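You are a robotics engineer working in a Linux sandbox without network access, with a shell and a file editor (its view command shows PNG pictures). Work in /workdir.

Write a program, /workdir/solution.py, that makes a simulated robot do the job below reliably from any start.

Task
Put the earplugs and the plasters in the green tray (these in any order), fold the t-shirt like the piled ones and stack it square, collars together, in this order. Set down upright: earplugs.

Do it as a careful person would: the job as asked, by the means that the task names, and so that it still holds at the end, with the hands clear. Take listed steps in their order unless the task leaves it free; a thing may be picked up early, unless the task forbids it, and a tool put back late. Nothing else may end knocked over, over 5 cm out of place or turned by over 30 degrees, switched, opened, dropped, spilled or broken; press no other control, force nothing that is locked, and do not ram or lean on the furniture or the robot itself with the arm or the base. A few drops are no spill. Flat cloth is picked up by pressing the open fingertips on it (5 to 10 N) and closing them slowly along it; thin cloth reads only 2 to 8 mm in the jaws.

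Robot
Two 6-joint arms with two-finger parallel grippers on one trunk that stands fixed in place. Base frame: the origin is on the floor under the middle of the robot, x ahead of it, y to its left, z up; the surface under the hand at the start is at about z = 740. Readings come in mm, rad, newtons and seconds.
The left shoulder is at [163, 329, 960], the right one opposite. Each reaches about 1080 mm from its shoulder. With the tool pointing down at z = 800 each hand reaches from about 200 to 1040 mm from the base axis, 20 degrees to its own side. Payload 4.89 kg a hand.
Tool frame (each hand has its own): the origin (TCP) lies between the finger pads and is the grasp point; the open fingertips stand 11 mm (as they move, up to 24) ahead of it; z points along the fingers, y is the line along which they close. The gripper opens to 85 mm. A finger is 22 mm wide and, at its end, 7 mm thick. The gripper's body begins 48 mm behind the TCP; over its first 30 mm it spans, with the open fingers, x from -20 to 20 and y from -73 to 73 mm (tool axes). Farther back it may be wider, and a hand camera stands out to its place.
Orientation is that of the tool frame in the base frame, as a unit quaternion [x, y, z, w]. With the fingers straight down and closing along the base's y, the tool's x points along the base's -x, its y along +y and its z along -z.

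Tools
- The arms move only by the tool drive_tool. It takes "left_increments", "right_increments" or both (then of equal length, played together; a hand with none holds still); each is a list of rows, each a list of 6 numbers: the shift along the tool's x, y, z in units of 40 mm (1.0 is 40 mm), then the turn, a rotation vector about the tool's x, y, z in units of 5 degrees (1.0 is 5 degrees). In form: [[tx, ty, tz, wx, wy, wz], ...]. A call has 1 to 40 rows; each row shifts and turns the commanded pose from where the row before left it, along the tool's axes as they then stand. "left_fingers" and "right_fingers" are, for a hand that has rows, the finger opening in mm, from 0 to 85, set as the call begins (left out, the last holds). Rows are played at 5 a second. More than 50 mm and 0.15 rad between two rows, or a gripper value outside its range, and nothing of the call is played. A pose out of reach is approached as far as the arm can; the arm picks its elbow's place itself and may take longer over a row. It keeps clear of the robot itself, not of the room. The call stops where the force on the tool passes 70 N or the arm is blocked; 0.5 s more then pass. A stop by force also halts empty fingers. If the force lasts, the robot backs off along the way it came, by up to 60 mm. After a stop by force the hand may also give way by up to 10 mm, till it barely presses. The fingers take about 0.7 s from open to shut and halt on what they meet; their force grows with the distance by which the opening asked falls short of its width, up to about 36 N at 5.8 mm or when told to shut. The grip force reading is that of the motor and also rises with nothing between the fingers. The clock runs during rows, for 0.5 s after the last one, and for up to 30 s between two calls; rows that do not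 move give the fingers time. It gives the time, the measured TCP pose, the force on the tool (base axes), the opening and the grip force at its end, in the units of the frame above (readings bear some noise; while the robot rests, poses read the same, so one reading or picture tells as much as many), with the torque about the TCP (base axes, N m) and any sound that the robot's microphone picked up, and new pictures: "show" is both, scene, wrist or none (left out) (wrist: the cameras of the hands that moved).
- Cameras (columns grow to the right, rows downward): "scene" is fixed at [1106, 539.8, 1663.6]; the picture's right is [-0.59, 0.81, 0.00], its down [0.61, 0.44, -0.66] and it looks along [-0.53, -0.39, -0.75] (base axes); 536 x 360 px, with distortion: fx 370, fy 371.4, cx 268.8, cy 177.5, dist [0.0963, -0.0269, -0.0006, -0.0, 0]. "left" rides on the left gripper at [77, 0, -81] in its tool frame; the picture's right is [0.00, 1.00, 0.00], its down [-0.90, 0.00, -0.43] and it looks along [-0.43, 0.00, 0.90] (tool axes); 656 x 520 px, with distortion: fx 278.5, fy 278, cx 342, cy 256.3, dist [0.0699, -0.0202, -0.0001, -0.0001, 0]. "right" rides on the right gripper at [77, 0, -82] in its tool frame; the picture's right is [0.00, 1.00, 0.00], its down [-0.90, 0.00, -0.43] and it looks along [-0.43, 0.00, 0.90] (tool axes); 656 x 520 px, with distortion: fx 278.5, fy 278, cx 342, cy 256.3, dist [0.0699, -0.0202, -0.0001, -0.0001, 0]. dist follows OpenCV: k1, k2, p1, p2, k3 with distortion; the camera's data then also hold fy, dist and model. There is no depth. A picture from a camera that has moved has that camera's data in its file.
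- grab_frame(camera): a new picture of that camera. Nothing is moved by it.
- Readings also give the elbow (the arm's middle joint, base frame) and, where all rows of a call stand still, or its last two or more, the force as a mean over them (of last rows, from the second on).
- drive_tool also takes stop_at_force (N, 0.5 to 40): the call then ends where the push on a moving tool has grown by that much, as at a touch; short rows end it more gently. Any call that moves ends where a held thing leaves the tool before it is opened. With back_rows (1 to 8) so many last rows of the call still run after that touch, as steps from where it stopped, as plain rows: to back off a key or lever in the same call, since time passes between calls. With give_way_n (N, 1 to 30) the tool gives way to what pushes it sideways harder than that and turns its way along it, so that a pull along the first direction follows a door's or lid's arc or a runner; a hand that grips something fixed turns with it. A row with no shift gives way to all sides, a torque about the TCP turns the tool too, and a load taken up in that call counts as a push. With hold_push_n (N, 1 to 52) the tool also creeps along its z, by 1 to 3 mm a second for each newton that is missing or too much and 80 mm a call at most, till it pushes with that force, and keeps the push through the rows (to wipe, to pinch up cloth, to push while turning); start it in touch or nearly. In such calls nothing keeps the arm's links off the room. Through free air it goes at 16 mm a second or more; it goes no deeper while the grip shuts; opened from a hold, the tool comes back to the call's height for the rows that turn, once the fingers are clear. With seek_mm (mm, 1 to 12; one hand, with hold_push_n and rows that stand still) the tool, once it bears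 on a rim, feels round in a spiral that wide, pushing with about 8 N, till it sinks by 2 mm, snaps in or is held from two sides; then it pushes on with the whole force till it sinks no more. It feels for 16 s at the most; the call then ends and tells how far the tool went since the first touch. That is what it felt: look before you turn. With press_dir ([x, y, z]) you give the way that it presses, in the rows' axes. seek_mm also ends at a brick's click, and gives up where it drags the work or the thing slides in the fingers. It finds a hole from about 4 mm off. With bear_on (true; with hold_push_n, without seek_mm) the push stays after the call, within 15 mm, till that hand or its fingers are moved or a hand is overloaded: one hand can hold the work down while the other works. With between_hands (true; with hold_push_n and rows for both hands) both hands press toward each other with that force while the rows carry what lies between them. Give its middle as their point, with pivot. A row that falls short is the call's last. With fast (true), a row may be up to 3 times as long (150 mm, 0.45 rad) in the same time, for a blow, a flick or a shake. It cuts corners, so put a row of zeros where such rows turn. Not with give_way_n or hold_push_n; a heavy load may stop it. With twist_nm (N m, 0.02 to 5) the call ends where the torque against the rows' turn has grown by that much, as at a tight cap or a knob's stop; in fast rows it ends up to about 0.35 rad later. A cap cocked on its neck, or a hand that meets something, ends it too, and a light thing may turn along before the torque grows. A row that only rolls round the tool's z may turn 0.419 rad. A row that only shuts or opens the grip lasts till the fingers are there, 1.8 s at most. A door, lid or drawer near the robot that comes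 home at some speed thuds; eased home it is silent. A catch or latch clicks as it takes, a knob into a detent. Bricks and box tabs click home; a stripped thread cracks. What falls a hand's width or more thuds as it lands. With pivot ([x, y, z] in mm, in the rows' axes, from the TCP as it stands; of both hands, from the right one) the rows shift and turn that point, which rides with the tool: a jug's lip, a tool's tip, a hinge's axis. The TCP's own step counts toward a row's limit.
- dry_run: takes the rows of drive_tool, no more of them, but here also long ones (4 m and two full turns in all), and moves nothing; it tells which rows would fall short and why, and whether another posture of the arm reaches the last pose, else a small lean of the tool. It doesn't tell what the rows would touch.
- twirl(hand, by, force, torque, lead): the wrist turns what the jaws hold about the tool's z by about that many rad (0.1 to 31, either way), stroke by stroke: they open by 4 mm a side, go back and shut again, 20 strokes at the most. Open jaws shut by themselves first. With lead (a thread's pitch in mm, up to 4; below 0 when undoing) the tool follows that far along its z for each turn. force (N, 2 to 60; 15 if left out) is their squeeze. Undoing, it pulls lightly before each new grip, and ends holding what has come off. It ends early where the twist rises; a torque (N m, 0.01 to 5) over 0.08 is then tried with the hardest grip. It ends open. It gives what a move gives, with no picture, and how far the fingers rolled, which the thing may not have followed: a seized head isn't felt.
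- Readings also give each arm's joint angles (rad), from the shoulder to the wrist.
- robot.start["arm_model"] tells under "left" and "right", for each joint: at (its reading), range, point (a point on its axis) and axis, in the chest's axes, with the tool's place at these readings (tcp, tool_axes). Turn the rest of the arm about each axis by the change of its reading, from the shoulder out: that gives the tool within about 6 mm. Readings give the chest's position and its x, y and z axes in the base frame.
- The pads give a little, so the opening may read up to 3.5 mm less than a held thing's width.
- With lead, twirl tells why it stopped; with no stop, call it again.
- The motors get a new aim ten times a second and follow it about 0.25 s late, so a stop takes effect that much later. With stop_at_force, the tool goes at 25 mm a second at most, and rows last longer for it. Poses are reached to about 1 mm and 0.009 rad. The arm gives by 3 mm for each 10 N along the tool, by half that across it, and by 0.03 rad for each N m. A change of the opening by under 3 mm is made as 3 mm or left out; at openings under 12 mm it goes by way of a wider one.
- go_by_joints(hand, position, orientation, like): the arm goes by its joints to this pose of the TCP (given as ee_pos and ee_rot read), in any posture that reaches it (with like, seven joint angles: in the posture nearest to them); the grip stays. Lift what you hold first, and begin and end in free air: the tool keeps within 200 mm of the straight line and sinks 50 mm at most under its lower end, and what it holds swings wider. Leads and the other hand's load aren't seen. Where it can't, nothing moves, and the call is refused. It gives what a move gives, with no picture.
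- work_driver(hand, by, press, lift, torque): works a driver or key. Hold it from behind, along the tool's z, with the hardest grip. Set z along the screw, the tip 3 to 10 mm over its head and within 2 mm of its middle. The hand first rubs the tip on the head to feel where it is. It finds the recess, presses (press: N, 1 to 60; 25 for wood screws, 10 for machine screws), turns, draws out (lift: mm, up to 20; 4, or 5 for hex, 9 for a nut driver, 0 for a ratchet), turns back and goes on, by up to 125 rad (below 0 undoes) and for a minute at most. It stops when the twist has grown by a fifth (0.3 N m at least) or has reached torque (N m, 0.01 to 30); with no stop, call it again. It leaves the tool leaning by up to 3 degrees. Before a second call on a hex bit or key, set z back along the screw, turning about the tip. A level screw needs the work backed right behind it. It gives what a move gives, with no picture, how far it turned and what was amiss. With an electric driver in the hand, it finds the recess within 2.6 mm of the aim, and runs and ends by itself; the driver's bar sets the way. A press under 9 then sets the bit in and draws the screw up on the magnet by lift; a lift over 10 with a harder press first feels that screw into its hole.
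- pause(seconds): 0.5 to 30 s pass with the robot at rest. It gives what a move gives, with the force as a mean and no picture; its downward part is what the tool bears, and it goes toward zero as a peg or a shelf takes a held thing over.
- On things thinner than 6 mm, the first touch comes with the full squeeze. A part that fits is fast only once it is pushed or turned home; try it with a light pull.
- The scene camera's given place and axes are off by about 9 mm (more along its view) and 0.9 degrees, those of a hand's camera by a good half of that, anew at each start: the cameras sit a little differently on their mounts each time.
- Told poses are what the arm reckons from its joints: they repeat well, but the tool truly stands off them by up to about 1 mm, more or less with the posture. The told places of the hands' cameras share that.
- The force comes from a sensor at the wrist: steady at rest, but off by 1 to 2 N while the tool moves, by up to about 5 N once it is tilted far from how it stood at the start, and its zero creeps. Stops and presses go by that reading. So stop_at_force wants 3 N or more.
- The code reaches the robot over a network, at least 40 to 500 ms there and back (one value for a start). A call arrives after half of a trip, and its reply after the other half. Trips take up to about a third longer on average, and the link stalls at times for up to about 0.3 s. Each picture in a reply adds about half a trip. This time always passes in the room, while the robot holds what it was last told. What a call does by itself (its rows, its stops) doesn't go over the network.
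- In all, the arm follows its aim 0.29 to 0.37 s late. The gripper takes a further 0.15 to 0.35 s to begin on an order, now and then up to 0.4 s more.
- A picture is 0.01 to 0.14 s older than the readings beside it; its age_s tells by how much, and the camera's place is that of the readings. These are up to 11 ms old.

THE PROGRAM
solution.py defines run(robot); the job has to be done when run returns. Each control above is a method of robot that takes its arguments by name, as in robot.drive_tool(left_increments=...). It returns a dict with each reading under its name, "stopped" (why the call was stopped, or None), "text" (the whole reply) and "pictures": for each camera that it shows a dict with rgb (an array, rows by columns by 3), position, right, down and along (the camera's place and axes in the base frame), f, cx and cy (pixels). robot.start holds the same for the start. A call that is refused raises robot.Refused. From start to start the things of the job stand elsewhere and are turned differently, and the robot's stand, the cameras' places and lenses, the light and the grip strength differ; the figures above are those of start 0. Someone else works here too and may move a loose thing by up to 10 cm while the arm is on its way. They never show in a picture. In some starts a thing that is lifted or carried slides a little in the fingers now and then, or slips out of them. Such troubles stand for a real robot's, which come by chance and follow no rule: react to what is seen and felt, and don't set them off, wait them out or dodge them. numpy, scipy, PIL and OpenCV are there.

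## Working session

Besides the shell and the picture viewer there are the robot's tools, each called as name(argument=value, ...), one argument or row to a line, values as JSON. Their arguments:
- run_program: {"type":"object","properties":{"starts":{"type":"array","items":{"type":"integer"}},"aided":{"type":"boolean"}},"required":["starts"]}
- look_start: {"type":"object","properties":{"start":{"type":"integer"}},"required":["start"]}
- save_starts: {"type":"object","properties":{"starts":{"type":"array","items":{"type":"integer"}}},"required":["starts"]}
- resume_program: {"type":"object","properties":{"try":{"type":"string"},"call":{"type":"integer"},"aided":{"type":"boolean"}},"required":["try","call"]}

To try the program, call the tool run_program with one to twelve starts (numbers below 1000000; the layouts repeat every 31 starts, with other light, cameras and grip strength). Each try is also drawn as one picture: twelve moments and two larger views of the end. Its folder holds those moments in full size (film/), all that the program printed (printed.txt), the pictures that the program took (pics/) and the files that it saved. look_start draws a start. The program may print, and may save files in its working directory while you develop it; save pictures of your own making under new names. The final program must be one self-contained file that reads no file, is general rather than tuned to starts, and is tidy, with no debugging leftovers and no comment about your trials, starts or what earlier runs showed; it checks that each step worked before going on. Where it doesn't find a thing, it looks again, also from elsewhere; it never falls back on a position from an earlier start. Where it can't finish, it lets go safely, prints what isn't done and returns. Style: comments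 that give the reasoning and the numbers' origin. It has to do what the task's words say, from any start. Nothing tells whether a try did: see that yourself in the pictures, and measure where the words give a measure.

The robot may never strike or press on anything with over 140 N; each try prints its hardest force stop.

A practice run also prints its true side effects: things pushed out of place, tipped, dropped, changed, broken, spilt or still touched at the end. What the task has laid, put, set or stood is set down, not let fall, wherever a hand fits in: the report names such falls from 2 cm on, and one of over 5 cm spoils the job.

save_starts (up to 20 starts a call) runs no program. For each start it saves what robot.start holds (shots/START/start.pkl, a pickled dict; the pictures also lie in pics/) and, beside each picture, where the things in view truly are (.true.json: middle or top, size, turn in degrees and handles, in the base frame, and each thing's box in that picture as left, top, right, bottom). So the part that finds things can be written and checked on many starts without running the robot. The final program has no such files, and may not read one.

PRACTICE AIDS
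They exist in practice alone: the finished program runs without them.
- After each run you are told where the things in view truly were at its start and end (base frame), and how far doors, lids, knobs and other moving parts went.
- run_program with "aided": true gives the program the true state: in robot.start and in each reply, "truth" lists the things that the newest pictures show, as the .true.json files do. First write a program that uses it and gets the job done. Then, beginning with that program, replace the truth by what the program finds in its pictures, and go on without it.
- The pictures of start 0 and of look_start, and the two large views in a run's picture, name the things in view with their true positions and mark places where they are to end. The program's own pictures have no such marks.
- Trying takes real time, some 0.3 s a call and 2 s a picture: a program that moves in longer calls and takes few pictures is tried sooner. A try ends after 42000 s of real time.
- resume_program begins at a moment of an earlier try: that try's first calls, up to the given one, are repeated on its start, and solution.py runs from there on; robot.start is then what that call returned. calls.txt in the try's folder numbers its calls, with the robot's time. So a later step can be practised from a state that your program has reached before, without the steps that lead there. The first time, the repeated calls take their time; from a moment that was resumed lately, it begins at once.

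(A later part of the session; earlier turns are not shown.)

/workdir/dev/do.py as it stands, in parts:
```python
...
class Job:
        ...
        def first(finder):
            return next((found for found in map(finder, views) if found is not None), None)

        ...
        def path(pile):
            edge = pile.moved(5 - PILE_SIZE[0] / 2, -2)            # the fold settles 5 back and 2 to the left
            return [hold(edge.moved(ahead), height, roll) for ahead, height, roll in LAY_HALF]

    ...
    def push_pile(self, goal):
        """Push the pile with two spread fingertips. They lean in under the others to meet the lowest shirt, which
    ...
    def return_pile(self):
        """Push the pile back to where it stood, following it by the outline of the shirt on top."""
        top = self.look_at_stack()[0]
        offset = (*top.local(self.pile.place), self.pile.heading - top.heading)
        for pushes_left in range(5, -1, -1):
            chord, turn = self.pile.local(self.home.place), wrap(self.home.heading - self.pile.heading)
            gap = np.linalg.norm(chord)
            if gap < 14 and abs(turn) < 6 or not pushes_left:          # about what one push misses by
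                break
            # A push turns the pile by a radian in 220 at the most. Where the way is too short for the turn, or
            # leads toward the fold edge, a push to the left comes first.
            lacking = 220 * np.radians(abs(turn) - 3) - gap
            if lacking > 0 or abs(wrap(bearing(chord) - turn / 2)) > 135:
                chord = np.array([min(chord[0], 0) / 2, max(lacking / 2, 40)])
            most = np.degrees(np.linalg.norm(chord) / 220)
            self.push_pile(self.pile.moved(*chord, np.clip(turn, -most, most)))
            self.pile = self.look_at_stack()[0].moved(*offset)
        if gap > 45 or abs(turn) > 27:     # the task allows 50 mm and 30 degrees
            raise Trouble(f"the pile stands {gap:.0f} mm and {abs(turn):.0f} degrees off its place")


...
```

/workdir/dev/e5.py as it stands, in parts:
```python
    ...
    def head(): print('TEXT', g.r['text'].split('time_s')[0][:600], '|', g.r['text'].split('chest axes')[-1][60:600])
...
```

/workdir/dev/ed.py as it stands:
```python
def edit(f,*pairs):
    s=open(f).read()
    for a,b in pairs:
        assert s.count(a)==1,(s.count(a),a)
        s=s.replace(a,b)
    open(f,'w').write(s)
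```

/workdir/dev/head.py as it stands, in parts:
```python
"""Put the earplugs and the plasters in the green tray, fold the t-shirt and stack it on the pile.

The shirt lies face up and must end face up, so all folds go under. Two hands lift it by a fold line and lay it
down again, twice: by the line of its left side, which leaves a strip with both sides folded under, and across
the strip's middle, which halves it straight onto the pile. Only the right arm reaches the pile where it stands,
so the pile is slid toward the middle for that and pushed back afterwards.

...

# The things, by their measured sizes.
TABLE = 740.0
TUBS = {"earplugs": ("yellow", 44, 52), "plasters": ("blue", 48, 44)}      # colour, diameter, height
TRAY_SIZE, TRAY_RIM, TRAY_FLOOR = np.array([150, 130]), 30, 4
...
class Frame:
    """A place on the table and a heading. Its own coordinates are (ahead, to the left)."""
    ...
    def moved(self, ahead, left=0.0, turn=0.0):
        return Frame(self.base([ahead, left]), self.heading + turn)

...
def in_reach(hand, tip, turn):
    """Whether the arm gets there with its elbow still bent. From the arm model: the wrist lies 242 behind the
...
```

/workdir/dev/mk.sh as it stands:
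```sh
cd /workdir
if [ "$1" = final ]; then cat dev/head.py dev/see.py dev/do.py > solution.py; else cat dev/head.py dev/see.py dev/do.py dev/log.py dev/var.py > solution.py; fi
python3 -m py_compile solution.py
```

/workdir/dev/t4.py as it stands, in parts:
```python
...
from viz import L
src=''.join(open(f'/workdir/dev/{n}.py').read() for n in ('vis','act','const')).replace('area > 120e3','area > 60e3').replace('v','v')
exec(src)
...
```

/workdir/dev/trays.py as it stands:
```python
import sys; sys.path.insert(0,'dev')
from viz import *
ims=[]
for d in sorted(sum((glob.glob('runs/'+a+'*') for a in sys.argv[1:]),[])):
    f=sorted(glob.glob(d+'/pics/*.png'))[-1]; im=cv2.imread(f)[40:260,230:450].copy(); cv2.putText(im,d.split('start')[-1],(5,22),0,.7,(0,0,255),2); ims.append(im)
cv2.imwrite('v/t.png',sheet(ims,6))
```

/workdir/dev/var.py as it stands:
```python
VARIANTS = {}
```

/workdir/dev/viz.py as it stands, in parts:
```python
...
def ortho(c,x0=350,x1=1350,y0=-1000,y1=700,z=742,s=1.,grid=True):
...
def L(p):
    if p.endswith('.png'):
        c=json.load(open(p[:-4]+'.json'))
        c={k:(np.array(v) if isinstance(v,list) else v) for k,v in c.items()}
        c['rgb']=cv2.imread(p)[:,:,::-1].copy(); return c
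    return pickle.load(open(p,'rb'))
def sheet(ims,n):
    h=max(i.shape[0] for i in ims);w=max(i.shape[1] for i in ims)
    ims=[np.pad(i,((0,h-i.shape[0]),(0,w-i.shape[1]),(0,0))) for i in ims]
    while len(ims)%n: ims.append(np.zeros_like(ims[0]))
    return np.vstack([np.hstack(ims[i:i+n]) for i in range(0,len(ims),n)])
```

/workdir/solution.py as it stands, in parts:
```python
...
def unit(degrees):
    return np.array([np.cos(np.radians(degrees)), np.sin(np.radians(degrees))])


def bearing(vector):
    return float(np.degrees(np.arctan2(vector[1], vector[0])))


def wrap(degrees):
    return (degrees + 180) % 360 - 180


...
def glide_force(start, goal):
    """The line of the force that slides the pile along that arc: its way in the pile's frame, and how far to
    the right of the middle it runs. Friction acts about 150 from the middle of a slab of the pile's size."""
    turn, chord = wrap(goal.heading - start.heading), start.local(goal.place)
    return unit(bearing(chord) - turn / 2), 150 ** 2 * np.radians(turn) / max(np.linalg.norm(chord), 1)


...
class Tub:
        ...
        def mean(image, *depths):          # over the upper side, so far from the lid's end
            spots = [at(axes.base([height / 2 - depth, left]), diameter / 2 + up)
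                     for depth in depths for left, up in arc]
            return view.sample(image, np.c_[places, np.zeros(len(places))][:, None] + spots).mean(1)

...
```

```bash
cd /workdir && python3 - <<'E'
import numpy as np, solution as S
class R:
    def __init__(s): s.ok=[]
    def move(s,*st,**k):
        s.ok+= [S.in_reach('right',*x['right']) for x in st]
    def rise(s): pass
for home in [(801,-686,10),(792,-702,10),(804,-657,-3),(739,-669,-7),(788,-620,-6),(776,-550,16),(721,-646,-6),(677,-624,4),(626,-569,-4),(662,-528,-12),(668,-495,1),(681,-469,6)]:
    out=[]
    for ch,t in (((0,16),0),((0,40),-10),((0,40),10),((16,0),0),((0,-16),0),((0,-40),10)):
        j=S.Job(R()); j.pile=S.Frame(home[:2],home[2]); j.push_pile(j.pile.moved(*ch,t)); out.append(''.join('.' if o else 'X' for o in j.rig.ok))
    print(home,out)
E
```

```text
(801, -686, 10) ['XXXXXXXX', 'XX......', 'XXXXXXXX', '........', '........', '........']
(792, -702, 10) ['XXXXXXXX', 'XX......', 'XXXXXXXX', '........', '........', '........']
(804, -657, -3) ['X.......', '........', 'XXXXXXXX', '........', '........', '........']
(739, -669, -7) ['........', '........', 'XX.....X', '........', '........', '........']
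(788, -620, -6) ['........', '........', 'XXXXXXXX', '........', '........', '........']
(776, -550, 16) ['X.......', '........', 'XXXXXXXX', '........', '........', '........']
(721, -646, -6) ['........', '........', 'X.......', '........', '........', '........']
(677, -624, 4) ['........', '........', '........', '........', '........', '........']
(626, -569, -4) ['........', '........', '........', '........', '........', '........']
(662, -528, -12) ['........', '........', '........', '........', '........', '........']
(668, -495, 1) ['........', '........', '........', '........', '........', '........']
(681, -469, 6) ['........', '........', '........', '........', '........', '........']
```

```bash
cd /workdir && python3 - <<'E'
import sys; sys.path.insert(0,'dev')
from ed import edit
edit('dev/do.py',
("""            if gap < 14 and abs(turn) < 6 or not pushes_left:          # about what one push misses by
                break
            # A push turns the pile by a radian in 220 at the most. Where the way is too short for the turn, or
            # leads toward the fold edge, a push to the left comes first.
            lacking = 220 * np.radians(abs(turn) - 3) - gap
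            if lacking > 0 or abs(wrap(bearing(chord) - turn / 2)) > 135:
                chord""","""            # A push turns the pile by a radian in 220 at the most. Where the way is too short for the turn, or
            # leads toward the fold edge, a push to the left comes first.
            lacking = 220 * np.radians(abs(turn) - 4) - gap
            detour = lacking > 0 or abs(wrap(bearing(chord) - turn / 2)) > 135
            if gap < 15 and abs(turn) < 8 or pushes_left < 1 + detour:         # a push is about that exact
                break
            if detour:
                chord"""))
E
bash dev/mk.sh final && awk 'length>120{print FILENAME": "FNR}' solution.py; sed -n '/def return_pile/,/^def attempt/p' solution.py
python3 - <<'E'
# the loop against a push model fitted to the table above
import numpy as np, solution as S, collections
rng=np.random.default_rng(0)
homes=[(801,-686,10),(733,-564,10),(626,-569,-4),(776,-550,16),(668,-495,1),(677,-624,4),(742,-522,14),(733,-506,-3),(792,-702,10),(759,-546,-1),(739,-669,-7),(788,-620,-6),(804,-657,-3),(675,-512,4),(727,-576,-9),(681,-469,6),(662,-528,-12)]
for h in homes:
    res=[];cnt=collections.Counter()
    for k in range(60):
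        j=S.Job(None); j.home=S.Frame(h[:2],h[2]); j.pile=S.Frame((671,-430-(h[0]>770)*30),rng.uniform(27,35)); true=[j.pile]; sides=[]
        def push(goal):
            a=true[0]; way,off=S.glide_force(a,goal); side=min((90,180,270),key=lambda s:S.unit(s)@way); sides.append(side); b=S.bearing(way)
            if side==90: e=(np.interp(b,[-125,-105,-85,-65],[15,2,-10,-25])*(0.6+abs(off)/150),5,np.interp(b,[-125,-108,-100,-65],[6,4,-2,-5]))
            elif side==180: e=(5,5,-1)
            else: e=(5,9,2)
            true[0]=goal.moved(*(np.array(e)+rng.normal(0,[4,3,1.5]))); j.pile=goal
        j.push_pile=push; j.look_at_stack=lambda:(true[0],)
        j.return_pile(); res.append((np.linalg.norm(true[0].place-j.home.place),abs(true[0].heading-h[2]))); cnt[tuple(sides)]+=1
    print(h,np.mean(res,0).round(),np.max(res,0).round(),dict(cnt.most_common(5)))
E
```

```text
    def return_pile(self):
        """Push the pile back to where it stood, following it by the outline of the shirt on top."""
        top = self.look_at_stack()[0]
        offset = (*top.local(self.pile.place), self.pile.heading - top.heading)
        for pushes_left in range(5, -1, -1):
            chord, turn = self.pile.local(self.home.place), wrap(self.home.heading - self.pile.heading)
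            gap = np.linalg.norm(chord)
            # A push turns the pile by a radian in 220 at the most. Where the way is too short for the turn, or
            # leads toward the fold edge, a push to the left comes first.
            lacking = 220 * np.radians(abs(turn) - 4) - gap
            detour = lacking > 0 or abs(wrap(bearing(chord) - turn / 2)) > 135
            if gap < 15 and abs(turn) < 8 or pushes_left < 1 + detour:         # a push is about that exact
                break
            if detour:
                chord = np.array([min(chord[0], 0) / 2, max(lacking / 2, 40)])
            most = np.degrees(np.linalg.norm(chord) / 220)
            self.push_pile(self.pile.moved(*chord, np.clip(turn, -most, most)))
            self.pile = self.look_at_stack()[0].moved(*offset)
        if gap > 45 or abs(turn) > 27:     # the task allows 50 mm and 30 degrees
            raise Trouble(f"the pile stands {gap:.0f} mm and {abs(turn):.0f} degrees off its place")


def attempt(rig, failure, *steps):
(801, -686, 10) [10.  3.] [15.  7.] {(90,): 46, (90, 180): 14}
(733, -564, 10) [9. 3.] [15.  8.] {(90,): 49, (90, 180): 9, (90, 90, 180): 1, (90, 270, 90): 1}
(626, -569, -4) [8. 3.] [15.  8.] {(90, 270, 90): 45, (90,): 15}
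(776, -550, 16) [9. 2.] [15.  7.] {(90, 180): 53, (90,): 5, (90, 180, 270, 90): 2}
(668, -495, 1) [10.  2.] [15.  6.] {(270, 90): 34, (270, 90, 180): 26}
(677, -624, 4) [8. 3.] [14.  6.] {(90,): 60}
(742, -522, 14) [9. 2.] [14.  6.] {(90, 180): 46, (90,): 14}
(733, -506, -3) [8. 2.] [15.  7.] {(270, 90, 180): 57, (270, 90, 180, 270, 90): 2, (270, 90, 180, 90): 1}
(792, -702, 10) [9. 3.] [15.  6.] {(90,): 55, (90, 180): 5}
(759, -546, -1) [8. 1.] [14.  4.] {(90, 180): 57, (90, 180, 270, 90): 3}
(739, -669, -7) [10.  3.] [15.  7.] {(90,): 53, (90, 180): 6, (90, 180, 270, 90): 1}
(788, -620, -6) [8. 2.] [15.  5.] {(90, 180): 58, (90, 180, 270, 90): 2}
(804, -657, -3) [8. 2.] [15.  7.] {(90, 180): 58, (90,): 2}
(675, -512, 4) [9. 3.] [15.  7.] {(270, 90): 31, (90,): 14, (270, 90, 180): 14, (90, 270, 90): 1}
(727, -576, -9) [8. 2.] [15.  4.] {(90, 180): 46, (90,): 14}
(681, -469, 6) [9. 2.] [15.  6.] {(270, 90, 180): 31, (270, 90): 29}
(662, -528, -12) [8. 2.] [15.  6.] {(270, 90, 180): 49, (270, 90): 11}
```

run_program(
  starts=[334,335,336,337,338,339,340,343,345,349,355,362],
  aided=false,
)

```text
start 334: the program ran to its end; ended at 202 s after 87 calls; force stops 0; side effects: none; picture: runs/035_start334/film.png
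truly, at the start (base frame, mm): earplugs middle [723.0, 258.0, 766.0], turned 158.0 degrees; green tray top [598.0, 260.0, 744.0], turned -90.0 degrees; plasters middle [729.0, -393.0, 762.0], turned -81.0 degrees; orange t-shirt middle [807.0, -79.0, 750.0], its own corners (two of the hem, then the upper outer ends) [[550.0, 106.0, 742.0], [574.0, -368.0, 750.0], [947.0, -393.0, 743.0], [871.0, 288.0, 766.0]], the middle of its top edge [1035.0, -36.0, 742.0], 70% lying open; green tray middle [598.0, 260.0, 755.0], turned -90.0 degrees
truly, at the end (base frame, mm): earplugs middle [598.0, 294.0, 770.0], turned -156.0 degrees; green tray top [598.0, 260.0, 744.0], turned -90.0 degrees; plasters middle [598.0, 221.0, 766.0], turned -80.0 degrees; orange t-shirt middle [790.0, -624.0, 793.0], its own corners (two of the hem, then the upper outer ends) [[934.0, -587.0, 789.0], [879.0, -682.0, 784.0], [884.0, -638.0, 785.0], [871.0, -678.0, 803.0]], the middle of its top edge [971.0, -654.0, 781.0], 28% lying open

start 335: the program ran to its end; ended at 210 s after 85 calls; force stops 0; side effects: none; picture: runs/035_start335/film.png
truly, at the start (base frame, mm): earplugs middle [705.0, 341.0, 766.0], turned -52.0 degrees; green tray top [548.0, 210.0, 744.0], turned -90.0 degrees; plasters middle [711.0, -462.0, 762.0], turned -89.0 degrees; orange t-shirt middle [757.0, -129.0, 750.0], its own corners (two of the hem, then the upper outer ends) [[500.0, 56.0, 742.0], [524.0, -418.0, 750.0], [897.0, -443.0, 743.0], [821.0, 238.0, 766.0]], the middle of its top edge [985.0, -86.0, 742.0], 70% lying open; green tray middle [548.0, 210.0, 755.0], turned -90.0 degrees
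truly, at the end (base frame, mm): earplugs middle [547.0, 241.0, 770.0], turned -54.0 degrees; green tray top [548.0, 210.0, 744.0], turned -90.0 degrees; plasters middle [548.0, 178.0, 766.0], turned -89.0 degrees; orange t-shirt middle [692.0, -697.0, 793.0], its own corners (two of the hem, then the upper outer ends) [[821.0, -611.0, 787.0], [813.0, -744.0, 786.0], [799.0, -702.0, 787.0], [787.0, -669.0, 793.0]], the middle of its top edge [878.0, -687.0, 781.0], 30% lying open; folded orange t-shirt middle [708.0, -694.0, 769.0], turned -87.0 degrees; folded orange t-shirt middle [713.0, -688.0, 749.0], turned -88.0 degrees

start 336: the program ran to its end; ended at 221 s after 99 calls; force stops 0; side effects: none; picture: runs/035_start336/film.png
truly, at the start (base frame, mm): earplugs middle [713.0, 360.0, 766.0], turned -65.0 degrees; green tray top [548.0, 360.0, 744.0], turned -90.0 degrees; plasters middle [720.0, -275.0, 762.0], turned -86.0 degrees; orange t-shirt middle [757.0, 21.0, 750.0], its own corners (two of the hem, then the upper outer ends) [[500.0, 206.0, 742.0], [524.0, -268.0, 750.0], [897.0, -293.0, 743.0], [821.0, 388.0, 766.0]], the middle of its top edge [985.0, 64.0, 742.0], 70% lying open; green tray middle [548.0, 360.0, 755.0], turned -90.0 degrees; folded orange t-shirt middle [703.0, -517.0, 769.0], turned -89.0 degrees; folded orange t-shirt middle [710.0, -525.0, 749.0], turned -91.0 degrees
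truly, at the end (base frame, mm): earplugs middle [548.0, 395.0, 770.0], turned -65.0 degrees; green tray top [548.0, 360.0, 744.0], turned -90.0 degrees; plasters middle [548.0, 328.0, 766.0], turned -117.0 degrees; orange t-shirt middle [673.0, -515.0, 793.0], its own corners (two of the hem, then the upper outer ends) [[818.0, -455.0, 788.0], [796.0, -568.0, 790.0], [763.0, -537.0, 792.0], [751.0, -580.0, 806.0]], the middle of its top edge [853.0, -520.0, 781.0], 27% lying open; folded orange t-shirt middle [690.0, -515.0, 769.0], turned -91.0 degrees; folded orange t-shirt middle [692.0, -526.0, 749.0], turned -97.0 degrees; green tray middle [548.0, 360.0, 755.0], turned -90.0 degrees

start 337: the program ran to its end; ended at 205 s after 88 calls; force stops 0; side effects: none; picture: runs/035_start337/film.png
truly, at the start (base frame, mm): earplugs middle [728.0, 339.0, 766.0], turned -121.0 degrees; green tray top [598.0, 310.0, 744.0], turned -90.0 degrees; plasters middle [779.0, -344.0, 762.0], turned -72.0 degrees; orange t-shirt middle [807.0, -29.0, 750.0], its own corners (two of the hem, then the upper outer ends) [[550.0, 156.0, 742.0], [574.0, -318.0, 750.0], [947.0, -343.0, 743.0], [871.0, 338.0, 766.0]], the middle of its top edge [1035.0, 14.0, 742.0], 70% lying open; green tray middle [598.0, 310.0, 755.0], turned -90.0 degrees; folded orange t-shirt middle [734.0, -579.0, 769.0], turned -83.0 degrees; folded orange t-shirt middle [739.0, -579.0, 749.0], turned -86.0 degrees
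truly, at the end (base frame, mm): earplugs middle [598.0, 343.0, 770.0], turned -76.0 degrees; green tray top [598.0, 310.0, 744.0], turned -90.0 degrees; plasters middle [598.0, 276.0, 766.0], turned -57.0 degrees; orange t-shirt middle [718.0, -580.0, 793.0], its own corners (two of the hem, then the upper outer ends) [[856.0, -485.0, 792.0], [818.0, -604.0, 799.0], [800.0, -563.0, 787.0], [829.0, -569.0, 802.0]], the middle of its top edge [899.0, -574.0, 781.0], 29% lying open; folded orange t-shirt middle [738.0, -580.0, 769.0], turned -84.0 degrees; folded orange t-shirt middle [743.0, -579.0, 749.0], turned -86.0 degrees; green tray middle [598.0, 310.0, 755.0], turned -90.0 degrees

start 338: the program ran to its end; ended at 213 s after 86 calls; force stops 0; side effects: none; picture: runs/035_start338/film.png
truly, at the start (base frame, mm): earplugs middle [697.0, 383.0, 766.0], turned 60.0 degrees; green tray top [548.0, 410.0, 744.0], turned -90.0 degrees; plasters middle [740.0, -246.0, 762.0], turned -66.0 degrees; orange t-shirt middle [757.0, 71.0, 750.0], its own corners (two of the hem, then the upper outer ends) [[500.0, 256.0, 742.0], [524.0, -218.0, 750.0], [897.0, -243.0, 743.0], [821.0, 438.0, 766.0]], the middle of its top edge [985.0, 114.0, 742.0], 70% lying open; green tray middle [548.0, 410.0, 755.0], turned -90.0 degrees
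truly, at the end (base frame, mm): earplugs middle [548.0, 444.0, 770.0], turned 31.0 degrees; green tray top [548.0, 410.0, 744.0], turned -90.0 degrees; plasters middle [547.0, 379.0, 766.0], turned -54.0 degrees; orange t-shirt middle [738.0, -487.0, 793.0], its own corners (two of the hem, then the upper outer ends) [[873.0, -394.0, 792.0], [857.0, -486.0, 800.0], [834.0, -511.0, 796.0], [823.0, -531.0, 808.0]], the middle of its top edge [918.0, -454.0, 781.0], 27% lying open; green tray middle [548.0, 410.0, 755.0], turned -90.0 degrees; folded orange t-shirt middle [756.0, -484.0, 769.0], turned -81.0 degrees; folded orange t-shirt middle [759.0, -482.0, 749.0], turned -81.0 degrees

start 339: the program ran to its end; ended at 206 s after 81 calls; force stops 0; side effects: none; picture: runs/035_start339/film.png
truly, at the start (base frame, mm): earplugs middle [778.0, 359.0, 766.0], turned 62.0 degrees; green tray top [598.0, 260.0, 744.0], turned -90.0 degrees; plasters middle [745.0, -391.0, 762.0], turned -101.0 degrees; orange t-shirt middle [807.0, -79.0, 750.0], its own corners (two of the hem, then the upper outer ends) [[550.0, 106.0, 742.0], [574.0, -368.0, 750.0], [947.0, -393.0, 743.0], [871.0, 288.0, 766.0]], the middle of its top edge [1035.0, -36.0, 742.0], 70% lying open; green tray middle [598.0, 260.0, 755.0], turned -90.0 degrees
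truly, at the end (base frame, mm): earplugs middle [600.0, 294.0, 770.0], turned 62.0 degrees; green tray top [598.0, 260.0, 744.0], turned -90.0 degrees; plasters middle [599.0, 228.0, 766.0], turned -102.0 degrees; orange t-shirt middle [739.0, -612.0, 793.0], its own corners (two of the hem, then the upper outer ends) [[866.0, -517.0, 788.0], [860.0, -635.0, 789.0], [836.0, -599.0, 790.0], [832.0, -640.0, 803.0]], the middle of its top edge [922.0, -599.0, 781.0], 29% lying open; folded orange t-shirt middle [759.0, -604.0, 769.0], turned -83.0 degrees; folded orange t-shirt middle [762.0, -599.0, 749.0], turned -85.0 degrees

start 340: the program ran to its end; ended at 207 s after 87 calls; force stops 0; side effects: none; picture: runs/035_start340/film.png
truly, at the start (base frame, mm): earplugs middle [675.0, 392.0, 766.0], turned -103.0 degrees; green tray top [548.0, 360.0, 744.0], turned -90.0 degrees; plasters middle [601.0, -328.0, 762.0], turned -88.0 degrees; orange t-shirt middle [757.0, 21.0, 750.0], its own corners (two of the hem, then the upper outer ends) [[500.0, 206.0, 742.0], [524.0, -268.0, 750.0], [897.0, -293.0, 743.0], [821.0, 388.0, 766.0]], the middle of its top edge [985.0, 64.0, 742.0], 70% lying open; green tray middle [548.0, 360.0, 755.0], turned -90.0 degrees
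truly, at the end (base frame, mm): earplugs middle [549.0, 394.0, 770.0], turned -57.0 degrees; green tray top [548.0, 360.0, 744.0], turned -90.0 degrees; plasters middle [548.0, 326.0, 766.0], turned -85.0 degrees; orange t-shirt middle [655.0, -544.0, 794.0], its own corners (two of the hem, then the upper outer ends) [[783.0, -515.0, 795.0], [768.0, -574.0, 786.0], [733.0, -539.0, 796.0], [744.0, -586.0, 805.0]], the middle of its top edge [835.0, -531.0, 781.0], 28% lying open; folded orange t-shirt middle [674.0, -539.0, 769.0], turned -88.0 degrees; folded orange t-shirt middle [677.0, -540.0, 749.0], turned -89.0 degrees; green tray middle [548.0, 360.0, 755.0], turned -90.0 degrees

start 343: the program ran to its end; ended at 299 s after 112 calls; force stops 0; side effects: none; picture: runs/035_start343/film.png
truly, at the start (base frame, mm): earplugs middle [642.0, 412.0, 766.0], turned 82.0 degrees; green tray top [498.0, 310.0, 744.0], turned -90.0 degrees; plasters middle [718.0, -364.0, 762.0], turned -105.0 degrees; orange t-shirt middle [707.0, -29.0, 750.0], its own corners (two of the hem, then the upper outer ends) [[450.0, 156.0, 742.0], [474.0, -318.0, 750.0], [847.0, -343.0, 743.0], [771.0, 338.0, 766.0]], the middle of its top edge [935.0, 14.0, 742.0], 70% lying open; green tray middle [498.0, 310.0, 755.0], turned -90.0 degrees
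truly, at the end (base frame, mm): earplugs middle [498.0, 343.0, 770.0], turned 84.0 degrees; green tray top [498.0, 310.0, 744.0], turned -90.0 degrees; plasters middle [498.0, 276.0, 766.0], turned -90.0 degrees; orange t-shirt middle [602.0, -566.0, 793.0], its own corners (two of the hem, then the upper outer ends) [[755.0, -500.0, 785.0], [713.0, -610.0, 787.0], [687.0, -549.0, 786.0], [684.0, -629.0, 805.0]], the middle of its top edge [785.0, -603.0, 781.0], 29% lying open; folded orange t-shirt middle [627.0, -574.0, 749.0], turned -96.0 degrees; green tray middle [498.0, 310.0, 755.0], turned -90.0 degrees
Looking again, as the jaws read 0.0 mm where the earplugs should be

start 345: the program ran to its end; ended at 213 s after 87 calls; force stops 0; side effects: none; picture: runs/035_start345/film.png
truly, at the start (base frame, mm): earplugs middle [723.0, 398.0, 766.0], turned -102.0 degrees; green tray top [548.0, 410.0, 744.0], turned -90.0 degrees; plasters middle [672.0, -244.0, 762.0], turned -67.0 degrees; orange t-shirt middle [757.0, 71.0, 750.0], its own corners (two of the hem, then the upper outer ends) [[500.0, 256.0, 742.0], [524.0, -218.0, 750.0], [897.0, -243.0, 743.0], [821.0, 438.0, 766.0]], the middle of its top edge [985.0, 114.0, 742.0], 70% lying open; green tray middle [548.0, 410.0, 755.0], turned -90.0 degrees
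truly, at the end (base frame, mm): earplugs middle [549.0, 444.0, 770.0], turned -132.0 degrees; green tray top [548.0, 410.0, 744.0], turned -90.0 degrees; plasters middle [548.0, 377.0, 766.0], turned -66.0 degrees; orange t-shirt middle [638.0, -496.0, 793.0], its own corners (two of the hem, then the upper outer ends) [[775.0, -455.0, 795.0], [754.0, -533.0, 785.0], [740.0, -467.0, 792.0], [728.0, -543.0, 804.0]], the middle of its top edge [822.0, -496.0, 781.0], 29% lying open; green tray middle [548.0, 410.0, 755.0], turned -90.0 degrees; folded orange t-shirt middle [663.0, -500.0, 749.0], turned -93.0 degrees

start 349: the program ran to its end; ended at 205 s after 92 calls; force stops 0; side effects: none; picture: runs/035_start349/film.png
truly, at the start (base frame, mm): earplugs middle [752.0, 412.0, 766.0], turned -79.0 degrees; green tray top [598.0, 360.0, 744.0], turned -90.0 degrees; plasters middle [792.0, -304.0, 762.0], turned -92.0 degrees; orange t-shirt middle [807.0, 21.0, 750.0], its own corners (two of the hem, then the upper outer ends) [[550.0, 206.0, 742.0], [574.0, -268.0, 750.0], [947.0, -293.0, 743.0], [871.0, 388.0, 766.0]], the middle of its top edge [1035.0, 64.0, 742.0], 70% lying open; green tray middle [598.0, 360.0, 755.0], turned -90.0 degrees
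truly, at the end (base frame, mm): earplugs middle [598.0, 395.0, 770.0], turned -79.0 degrees; green tray top [598.0, 360.0, 744.0], turned -90.0 degrees; plasters middle [598.0, 327.0, 766.0], turned -77.0 degrees; orange t-shirt middle [722.0, -507.0, 793.0], its own corners (two of the hem, then the upper outer ends) [[864.0, -438.0, 784.0], [835.0, -565.0, 784.0], [808.0, -506.0, 785.0], [814.0, -558.0, 804.0]], the middle of its top edge [912.0, -512.0, 781.0], 29% lying open; folded orange t-shirt middle [736.0, -507.0, 769.0], turned -92.0 degrees; green tray middle [598.0, 360.0, 755.0], turned -90.0 degrees; folded orange t-shirt middle [741.0, -516.0, 749.0], turned -94.0 degrees

start 355: the program ran to its end; ended at 211 s after 86 calls; force stops 0; side effects: none; picture: runs/035_start355/film.png
truly, at the start (base frame, mm): earplugs middle [802.0, 471.0, 766.0], turned 61.0 degrees; green tray top [548.0, 360.0, 744.0], turned -90.0 degrees; plasters middle [724.0, -276.0, 762.0], turned -97.0 degrees; orange t-shirt middle [757.0, 21.0, 750.0], its own corners (two of the hem, then the upper outer ends) [[500.0, 206.0, 742.0], [524.0, -268.0, 750.0], [897.0, -293.0, 743.0], [821.0, 388.0, 766.0]], the middle of its top edge [985.0, 64.0, 742.0], 70% lying open; green tray middle [548.0, 360.0, 755.0], turned -90.0 degrees
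truly, at the end (base frame, mm): earplugs middle [548.0, 393.0, 770.0], turned 61.0 degrees; green tray top [548.0, 360.0, 744.0], turned -90.0 degrees; plasters middle [548.0, 326.0, 766.0], turned -128.0 degrees; orange t-shirt middle [645.0, -514.0, 793.0], its own corners (two of the hem, then the upper outer ends) [[771.0, -457.0, 795.0], [755.0, -548.0, 797.0], [736.0, -534.0, 791.0], [744.0, -525.0, 804.0]], the middle of its top edge [826.0, -493.0, 781.0], 28% lying open; folded orange t-shirt middle [665.0, -511.0, 769.0], turned -86.0 degrees; folded orange t-shirt middle [668.0, -511.0, 749.0], turned -88.0 degrees; green tray middle [548.0, 360.0, 755.0], turned -90.0 degrees

start 362: the program ran to its end; ended at 238 s after 93 calls; force stops 0; side effects: none; picture: runs/035_start362/film.png
truly, at the start (base frame, mm): earplugs middle [643.0, 449.0, 766.0], turned -155.0 degrees; green tray top [498.0, 360.0, 744.0], turned -90.0 degrees; plasters middle [662.0, -286.0, 762.0], turned -94.0 degrees; orange t-shirt middle [707.0, 21.0, 750.0], its own corners (two of the hem, then the upper outer ends) [[450.0, 206.0, 742.0], [474.0, -268.0, 750.0], [847.0, -293.0, 743.0], [771.0, 388.0, 766.0]], the middle of its top edge [935.0, 64.0, 742.0], 70% lying open; green tray middle [498.0, 360.0, 755.0], turned -90.0 degrees
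truly, at the end (base frame, mm): earplugs middle [498.0, 395.0, 770.0], turned -154.0 degrees; green tray top [498.0, 360.0, 744.0], turned -90.0 degrees; plasters middle [496.0, 327.0, 766.0], turned -101.0 degrees; orange t-shirt middle [650.0, -520.0, 794.0], its own corners (two of the hem, then the upper outer ends) [[801.0, -491.0, 792.0], [765.0, -573.0, 789.0], [739.0, -538.0, 789.0], [718.0, -596.0, 807.0]], the middle of its top edge [833.0, -550.0, 781.0], 28% lying open; folded orange t-shirt middle [670.0, -526.0, 769.0], turned -102.0 degrees; folded orange t-shirt middle [674.0, -530.0, 749.0], turned -102.0 degrees; green tray middle [498.0, 360.0, 755.0], turned -90.0 degrees
```

```bash
cd /workdir && cp solution.py dev/final_035.py && OMP_NUM_THREADS=1 python3 dev/meas.py 035; python3 dev/trays.py 035; OMP_NUM_THREADS=1 python3 dev/push.py 035
```

```text
== runs/035_start334 060 pile [ 805. -624.] -10 shear 2; 062 strip len 687 w [254, 257, 259, 257] fault 6; 072 pile [ 670. -456.] 30 shear 1; 089 PACKET size [376. 285.] over [-3. -2.] [6. 1.] print [12. -3.] 1; 107 END size [371. 285.] home gap 6 turn -1 pushes 2
== runs/035_start335 062 pile [ 707. -696.] 4 shear 3; 064 strip len 687 w [264, 266, 264, 256] fault 12; 074 pile [ 670. -414.] 30 shear 2; 094 PACKET size [381. 309.] over [-1.  7.] [11. 16.] print [ 6. -0.] -1; 106 END size [381. 309.] home gap 3 turn -1 pushes 1
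== runs/035_start336 061 pile [ 707. -517.] 0 shear 2; 063 strip len 688 w [256, 259, 262, 262] fault 9; 072 pile [ 672. -431.] 31 shear 27; 080 pile [ 718. -515.] 30 shear 12; 088 pile [ 670. -432.] 35 shear 13; 105 PACKET size [375. 290.] over [-6. -2.] [8. 6.] print [11.  1.] 0; 121 END size [374. 282.] home gap 15 turn -2 pushes 2
== runs/035_start337 060 pile [ 737. -578.] 6 shear 2; 062 strip len 689 w [258, 257, 260, 256] fault 7; 071 pile [ 670. -451.] 34 shear 1; 091 PACKET size [373. 299.] over [-8. 13.] [9. 1.] print [ 4. -2.] 4; 108 END size [372. 300.] home gap 3 turn -2 pushes 2
== runs/035_start338 064 pile [ 753. -478.] 10 shear 3; 066 strip len 689 w [260, 261, 258, 253] fault 7; 075 pile [ 670. -423.] 35 shear 3; 092 PACKET size [370. 283.] over [-8.  0.] [ 6. -3.] print [4. 1.] 2; 109 END size [368. 280.] home gap 6 turn -1 pushes 2
== runs/035_start339 064 pile [ 772. -606.] 7 shear 2; 066 strip len 689 w [271, 261, 258, 257] fault 15; 076 pile [ 671. -460.] 34 shear 0; 093 PACKET size [375. 295.] over [-7. -3.] [10. 12.] print [ 0. -6.] 0; 103 END size [373. 297.] home gap 10 turn -1 pushes 1
== runs/035_start340 062 pile [ 679. -540.] 1 shear 2; 064 strip len 689 w [266, 263, 267, 262] fault 11; 073 pile [ 672. -433.] 27 shear 2; 082 pile [ 669. -424.] 30 shear 1; 099 PACKET size [369. 290.] over [-10.  -1.] [7. 5.] print [9. 0.] 0; 109 END size [368. 290.] home gap 2 turn 0 pushes 1
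== runs/035_start343 082 pile [ 624. -569.] -4 shear 1; 085 strip len 692 w [258, 263, 261, 261] fault 10; 094 pile [ 668. -439.] 32 shear 4; 111 PACKET size [379. 296.] over [-1.  3.] [8. 7.] print [ 2. -3.] 1; 141 END size [377. 292.] home gap 3 turn -2 pushes 4
== runs/035_start345 063 pile [ 669. -497.] 1 shear 2; 065 strip len 684 w [262, 260, 257, 261] fault 7; 075 pile [ 668. -431.] 29 shear 2; 092 PACKET size [374. 301.] over [-8.  4.] [10. 11.] print [9. 1.] 0; 109 END size [372. 299.] home gap 9 turn -2 pushes 2
== runs/035_start349 060 pile [ 732. -507.] -3 shear 2; 062 strip len 688 w [267, 265, 266, 260] fault 12; 071 pile [ 669. -434.] 29 shear 1; 088 PACKET size [379. 303.] over [2. 6.] [ 5. 11.] print [10.  2.] -0; 112 END size [378. 300.] home gap 6 turn -0 pushes 3
== runs/035_start355 063 pile [ 676. -514.] 4 shear 2; 065 strip len 684 w [255, 256, 261, 257] fault 5; 074 pile [ 667. -434.] 33 shear 2; 091 PACKET size [371. 289.] over [-6.  3.] [6. 0.] print [10.  0.] -0; 108 END size [369. 286.] home gap 10 turn -1 pushes 2
== runs/035_start362 064 pile [ 663. -527.] -12 shear 2; 066 strip len 688 w [255, 261, 259, 259] fault 5; 076 pile [ 669. -440.] 31 shear 1; 093 PACKET size [372. 283.] over [-6.  1.] [ 6. -5.] print [8. 2.] 2; 117 END size [370. 281.] home gap 9 turn 1 pushes 3
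start side | chord turn | way offset | error ahead left turn
334    0 |    0    0    0 |    0    0 |    5    0  -0.8
335    0 |    0    0    0 |    0    0 |    2    2  -1.8
336    0 |    0    0    0 |    0    0 |  -14    4  -2.0
337    0 |    0    0    0 |    0    0 |    3   -1  -1.8
338    0 |    0    0    0 |    0    0 |    6   -2  -1.9
339    0 |    0    0    0 |    0    0 |  -10    2  -1.1
340    0 |    0    0    0 |    0    0 |   -2    1   0.0
343    0 |    0    0    0 |    0    0 |   -0    4  -1.7
345    0 |    0    0    0 |    0    0 |   -8    4  -2.7
349    0 |    0    0    0 |    0    0 |    6    0   0.5
355    0 |    0    0    0 |    0    0 |   -9    5  -1.2
362    0 |    0    0    0 |    0    0 |    9    3   0.6
334   90 |   34 -213  -40 |  -61  -73 |  -26    2  -4.1
335   90 | -106 -263  -26 |  -99  -35 |    2    2  -1.8
336   90 |   10 -140  -24 |  -74  -68 |  -14    4  -2.0
337   90 |  -18 -143  -28 |  -83  -77 |  -24    9  -8.4
338   90 |   37  -93  -25 |  -56  -96 |  -26    7  -3.8
339   90 |    2 -177  -27 |  -76  -59 |  -10    2  -1.1
340   90 |  -48 -106  -28 | -100  -96 |   -2    1   0.0
343   90 | -107  -86  -36 | -123 -102 |   46  -14  16.9
343   90 |  -16  -58   -2 | -105  -13 |   -0    4  -1.7
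345   90 |   -5 -102  -20 |  -83  -75 |   -8    4  -2.7
349   90 |   43 -131  -20 |  -62  -58 |  -20    2  -2.6
355   90 |   -3 -120  -19 |  -82  -63 |   -9    5  -1.2
362   90 |  -15 -121  -32 |  -81 -102 |  -15    5  -2.8
334  180 |   26    0    4 |   -2   63 |    5    0  -0.8
337  180 |   25   -6    7 |  -16  102 |    4   -1  -0.1
338  180 |   26   -5    4 |  -13   57 |    6   -2  -1.9
349  180 |   21   -1    3 |   -5   50 |    6    0   0.5
362  180 |   16   -5    0 |  -16    8 |    9    3   0.6
336  270 |   -9   40  -11 |  108 -102 |    4    9   0.6
343  270 |  -20   40  -12 |  122 -102 |    8    1   0.3
343  270 |  -13   40   -6 |  111  -60 |    8   -1   2.0
345  270 |  -16   40  -11 |  117 -102 |    4    3   2.4
349  270 |   -0   40  -10 |   95 -102 |    3    3  -0.9
355  270 |  -18   40  -11 |  120 -102 |    3    8   1.7
362  270 |  -25   40  -12 |  128 -102 |    7    9   3.5
```

View /workdir/v/b.png

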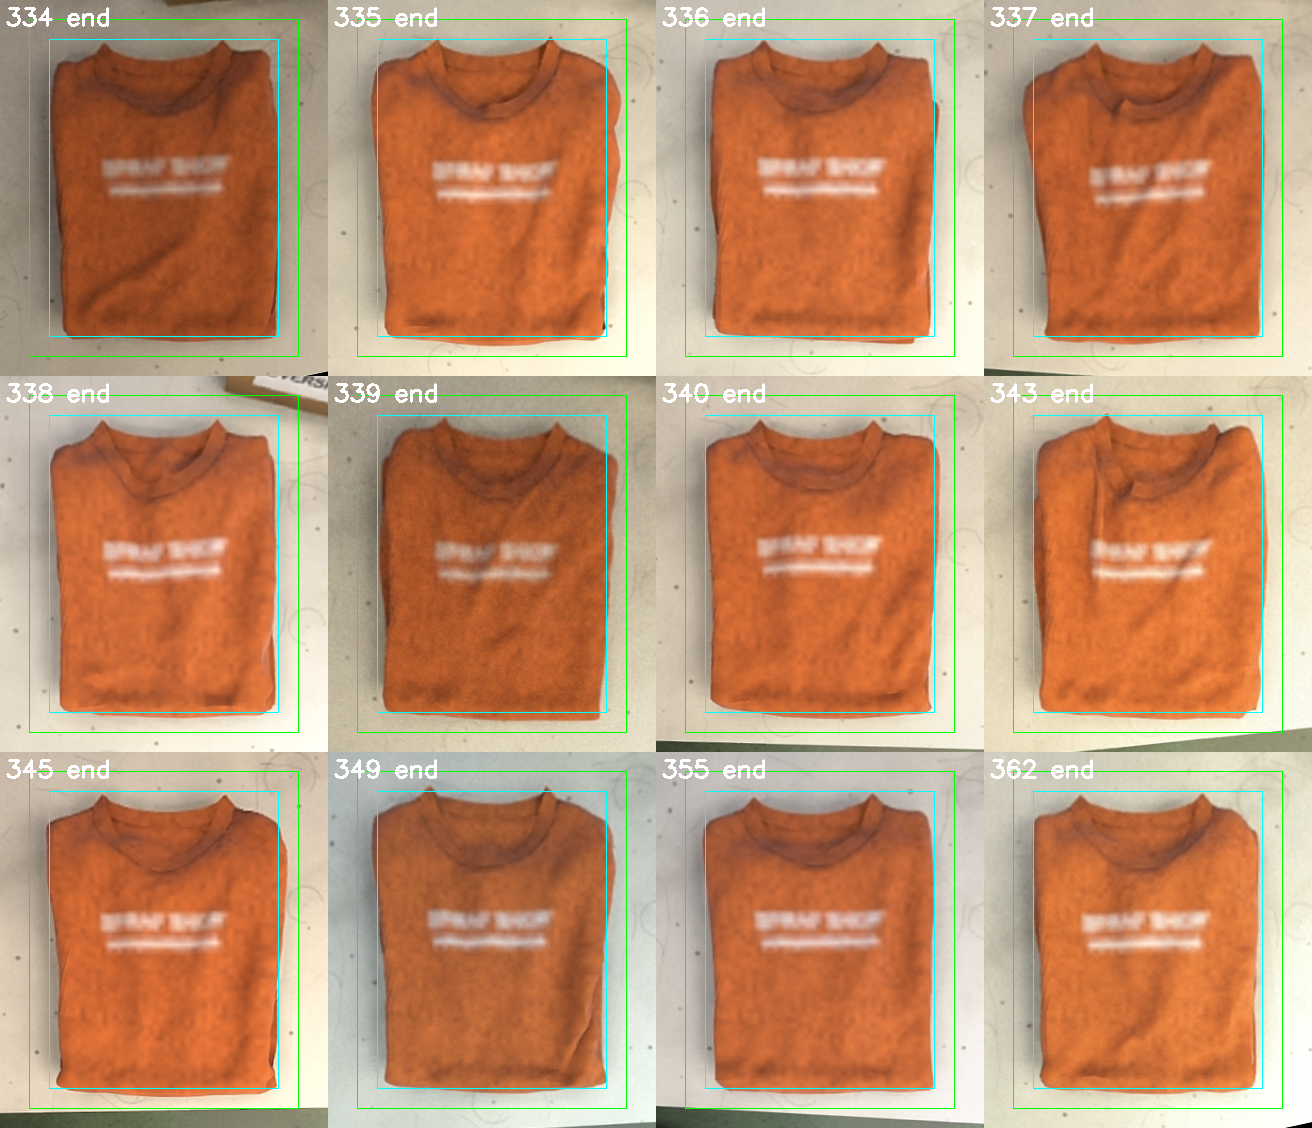

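View /workdir/v/t.png

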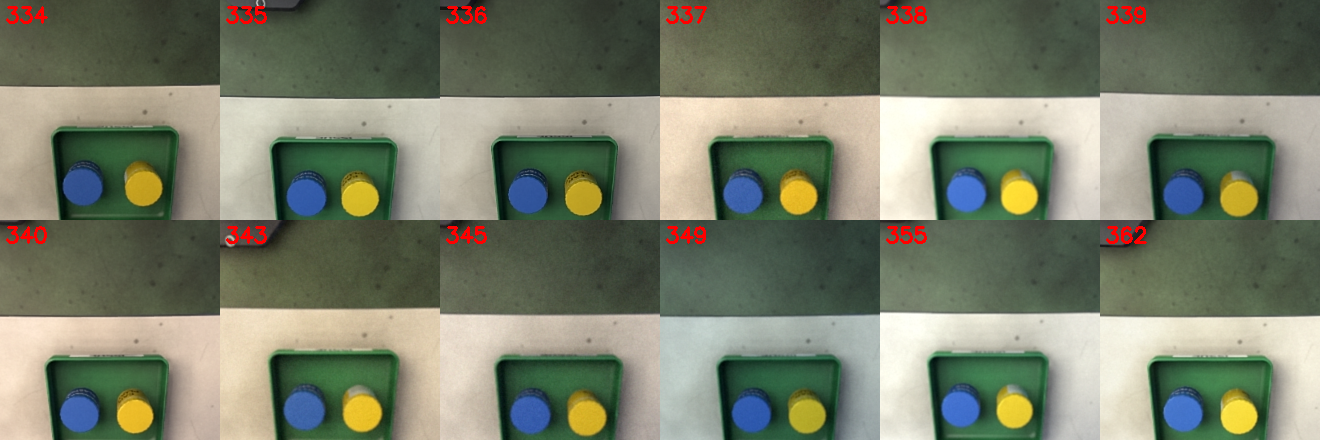

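```bash
cd /workdir && ls runs/035_start343/pics | grep png | tr '\n' ' '; ls runs/035_start335/pics | grep png | tr '\n' ' '; python3 - <<'E'
import sys; sys.path.insert(0,'/workdir/dev')
from viz import *
d='runs/035_start343/pics/'
fs=sorted(f for f in glob.glob(d+'*_left.png'))
ims=[]
for f in fs[4:7]:
    c=L(f); im=ortho(c,420,860,180,620,z=792,s=1,grid=True); cv2.putText(im,os.path.basename(f)[:3],(200,40),0,.8,(0,0,255),2); ims.append(im)
c=L(d+'085_left.png'); ims.append(cv2.resize(ortho(c,480,920,60,500,z=752,s=1,grid=False),(440,440)))
c=L(d+'141_right.png'); ims.append(ortho(c,410,850,-790,-350,z=790,s=1,grid=False))
c=L('runs/035_start335/pics/106_right.png'); ims.append(ortho(c,490,930,-915,-475,z=790,s=1,grid=False))
cv2.imwrite('v/c.png',sheet(ims,3))
E
```

```text
000_left.png 000_right.png 000_scene.png 002_left.png 003_right.png 006_left.png 007_right.png 010_left.png 011_right.png 014_left.png 025_left.png 027_left.png 030_right.png 032_left.png 040_right.png 048_right.png 055_left.png 063_left.png 066_right.png 082_right.png 085_left.png 094_right.png 111_right.png 118_right.png 125_right.png 132_right.png 139_right.png 141_right.png 143_left.png 000_left.png 000_right.png 000_scene.png 002_left.png 003_right.png 006_left.png 007_right.png 009_left.png 010_right.png 013_left.png 020_right.png 028_right.png 034_left.png 042_left.png 045_right.png 062_right.png 064_left.png 074_right.png 094_right.png 102_right.png 104_right.png 106_right.png 108_left.png 
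```

View /workdir/v/c.png

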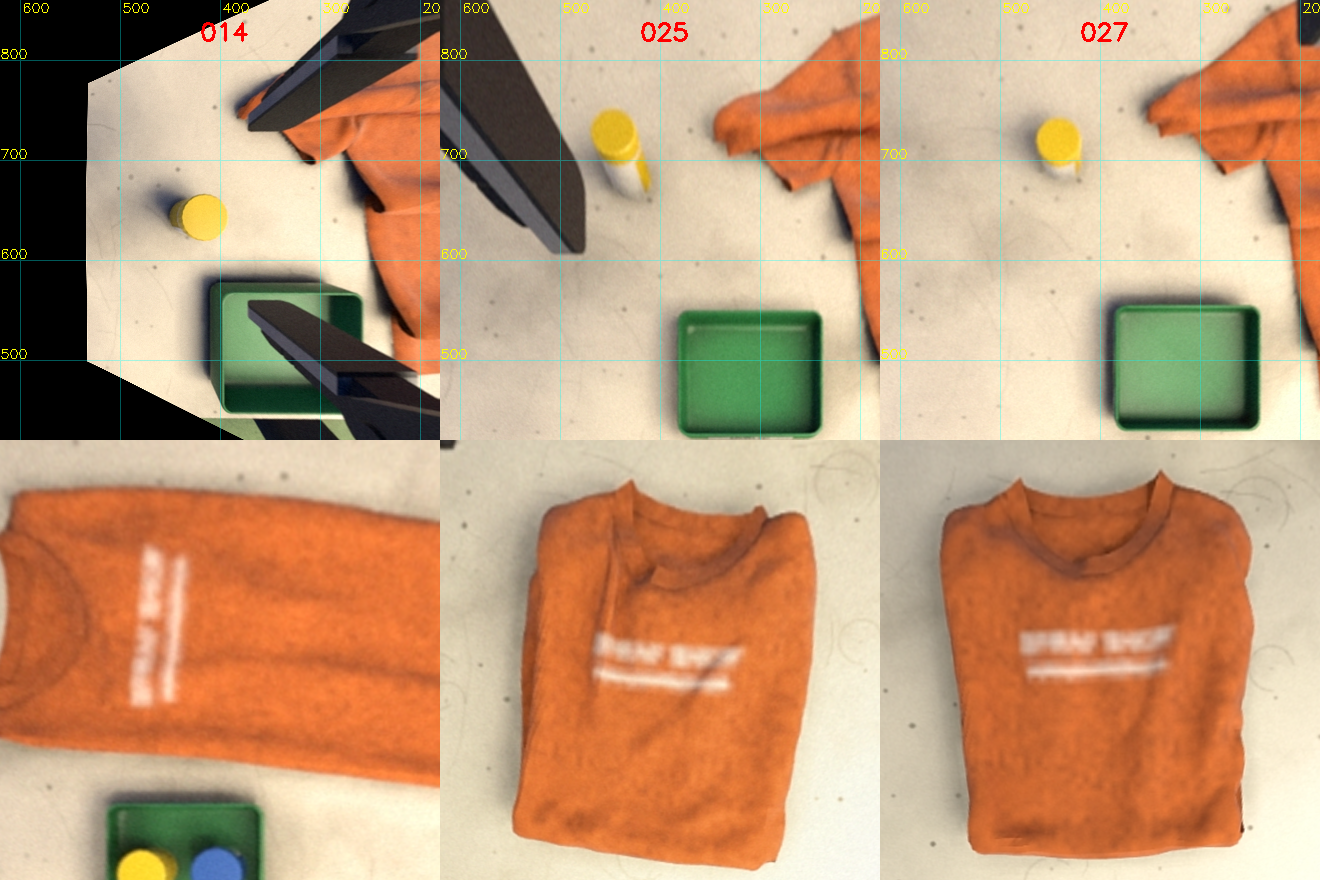

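```bash
cd /workdir && python3 - <<'E'
import sys; sys.path.insert(0,'dev')
from ed import edit
edit('dev/head.py',
("""stack it on the pile.

The shirt lies""","""stack it on the pile.

The hand cameras are first calibrated against each other on the table's marks; things are then found by colour
and size. Each tub is gripped from above after a close look, and set down by touch.

The shirt lies"""),
("""# The things, by their measured sizes.
TABLE = 740.0
""","""TABLE = 740.0                              # the top's z, as the robot's description gives it

# The things, by their measured sizes.
"""))
E
bash dev/mk.sh final && awk 'length>120{print FILENAME": "FNR}' solution.py; diff dev/final_035.py solution.py; grep -n "open(\|truth\|pickle\|imwrite\|print(" solution.py; python3 - <<'E'
import ast,re
s=open('/workdir/solution.py').read(); t=ast.parse(s)
names=[n.name for n in ast.walk(t) if isinstance(n,(ast.FunctionDef,ast.ClassDef))]+[x.id for n in t.body if isinstance(n,ast.Assign) for x in ast.walk(n.targets[0]) if isinstance(x,ast.Name)]
print('unused:',[n for n in names if len(re.findall(r'\b'+n+r'\b',s))<2])
E
```

```text
2a3,5
> The hand cameras are first calibrated against each other on the table's marks; things are then found by colour
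> and size. Each tub is gripped from above after a close look, and set down by touch.
> 
16a20,21
> TABLE = 740.0                              # the top's z, as the robot's description gives it
> 
18d22
< TABLE = 740.0
664:            print(f"While laying the shirt down: {trouble}")
802:                print(f"Looking again, as {trouble}")
939:                print(f"Looking again, as {trouble}")
1168:        print(f"Not done: {failure}, as {trouble}.")
1172:        print(f"The hands could not draw back, as {trouble}.")
unused: ['run']
```

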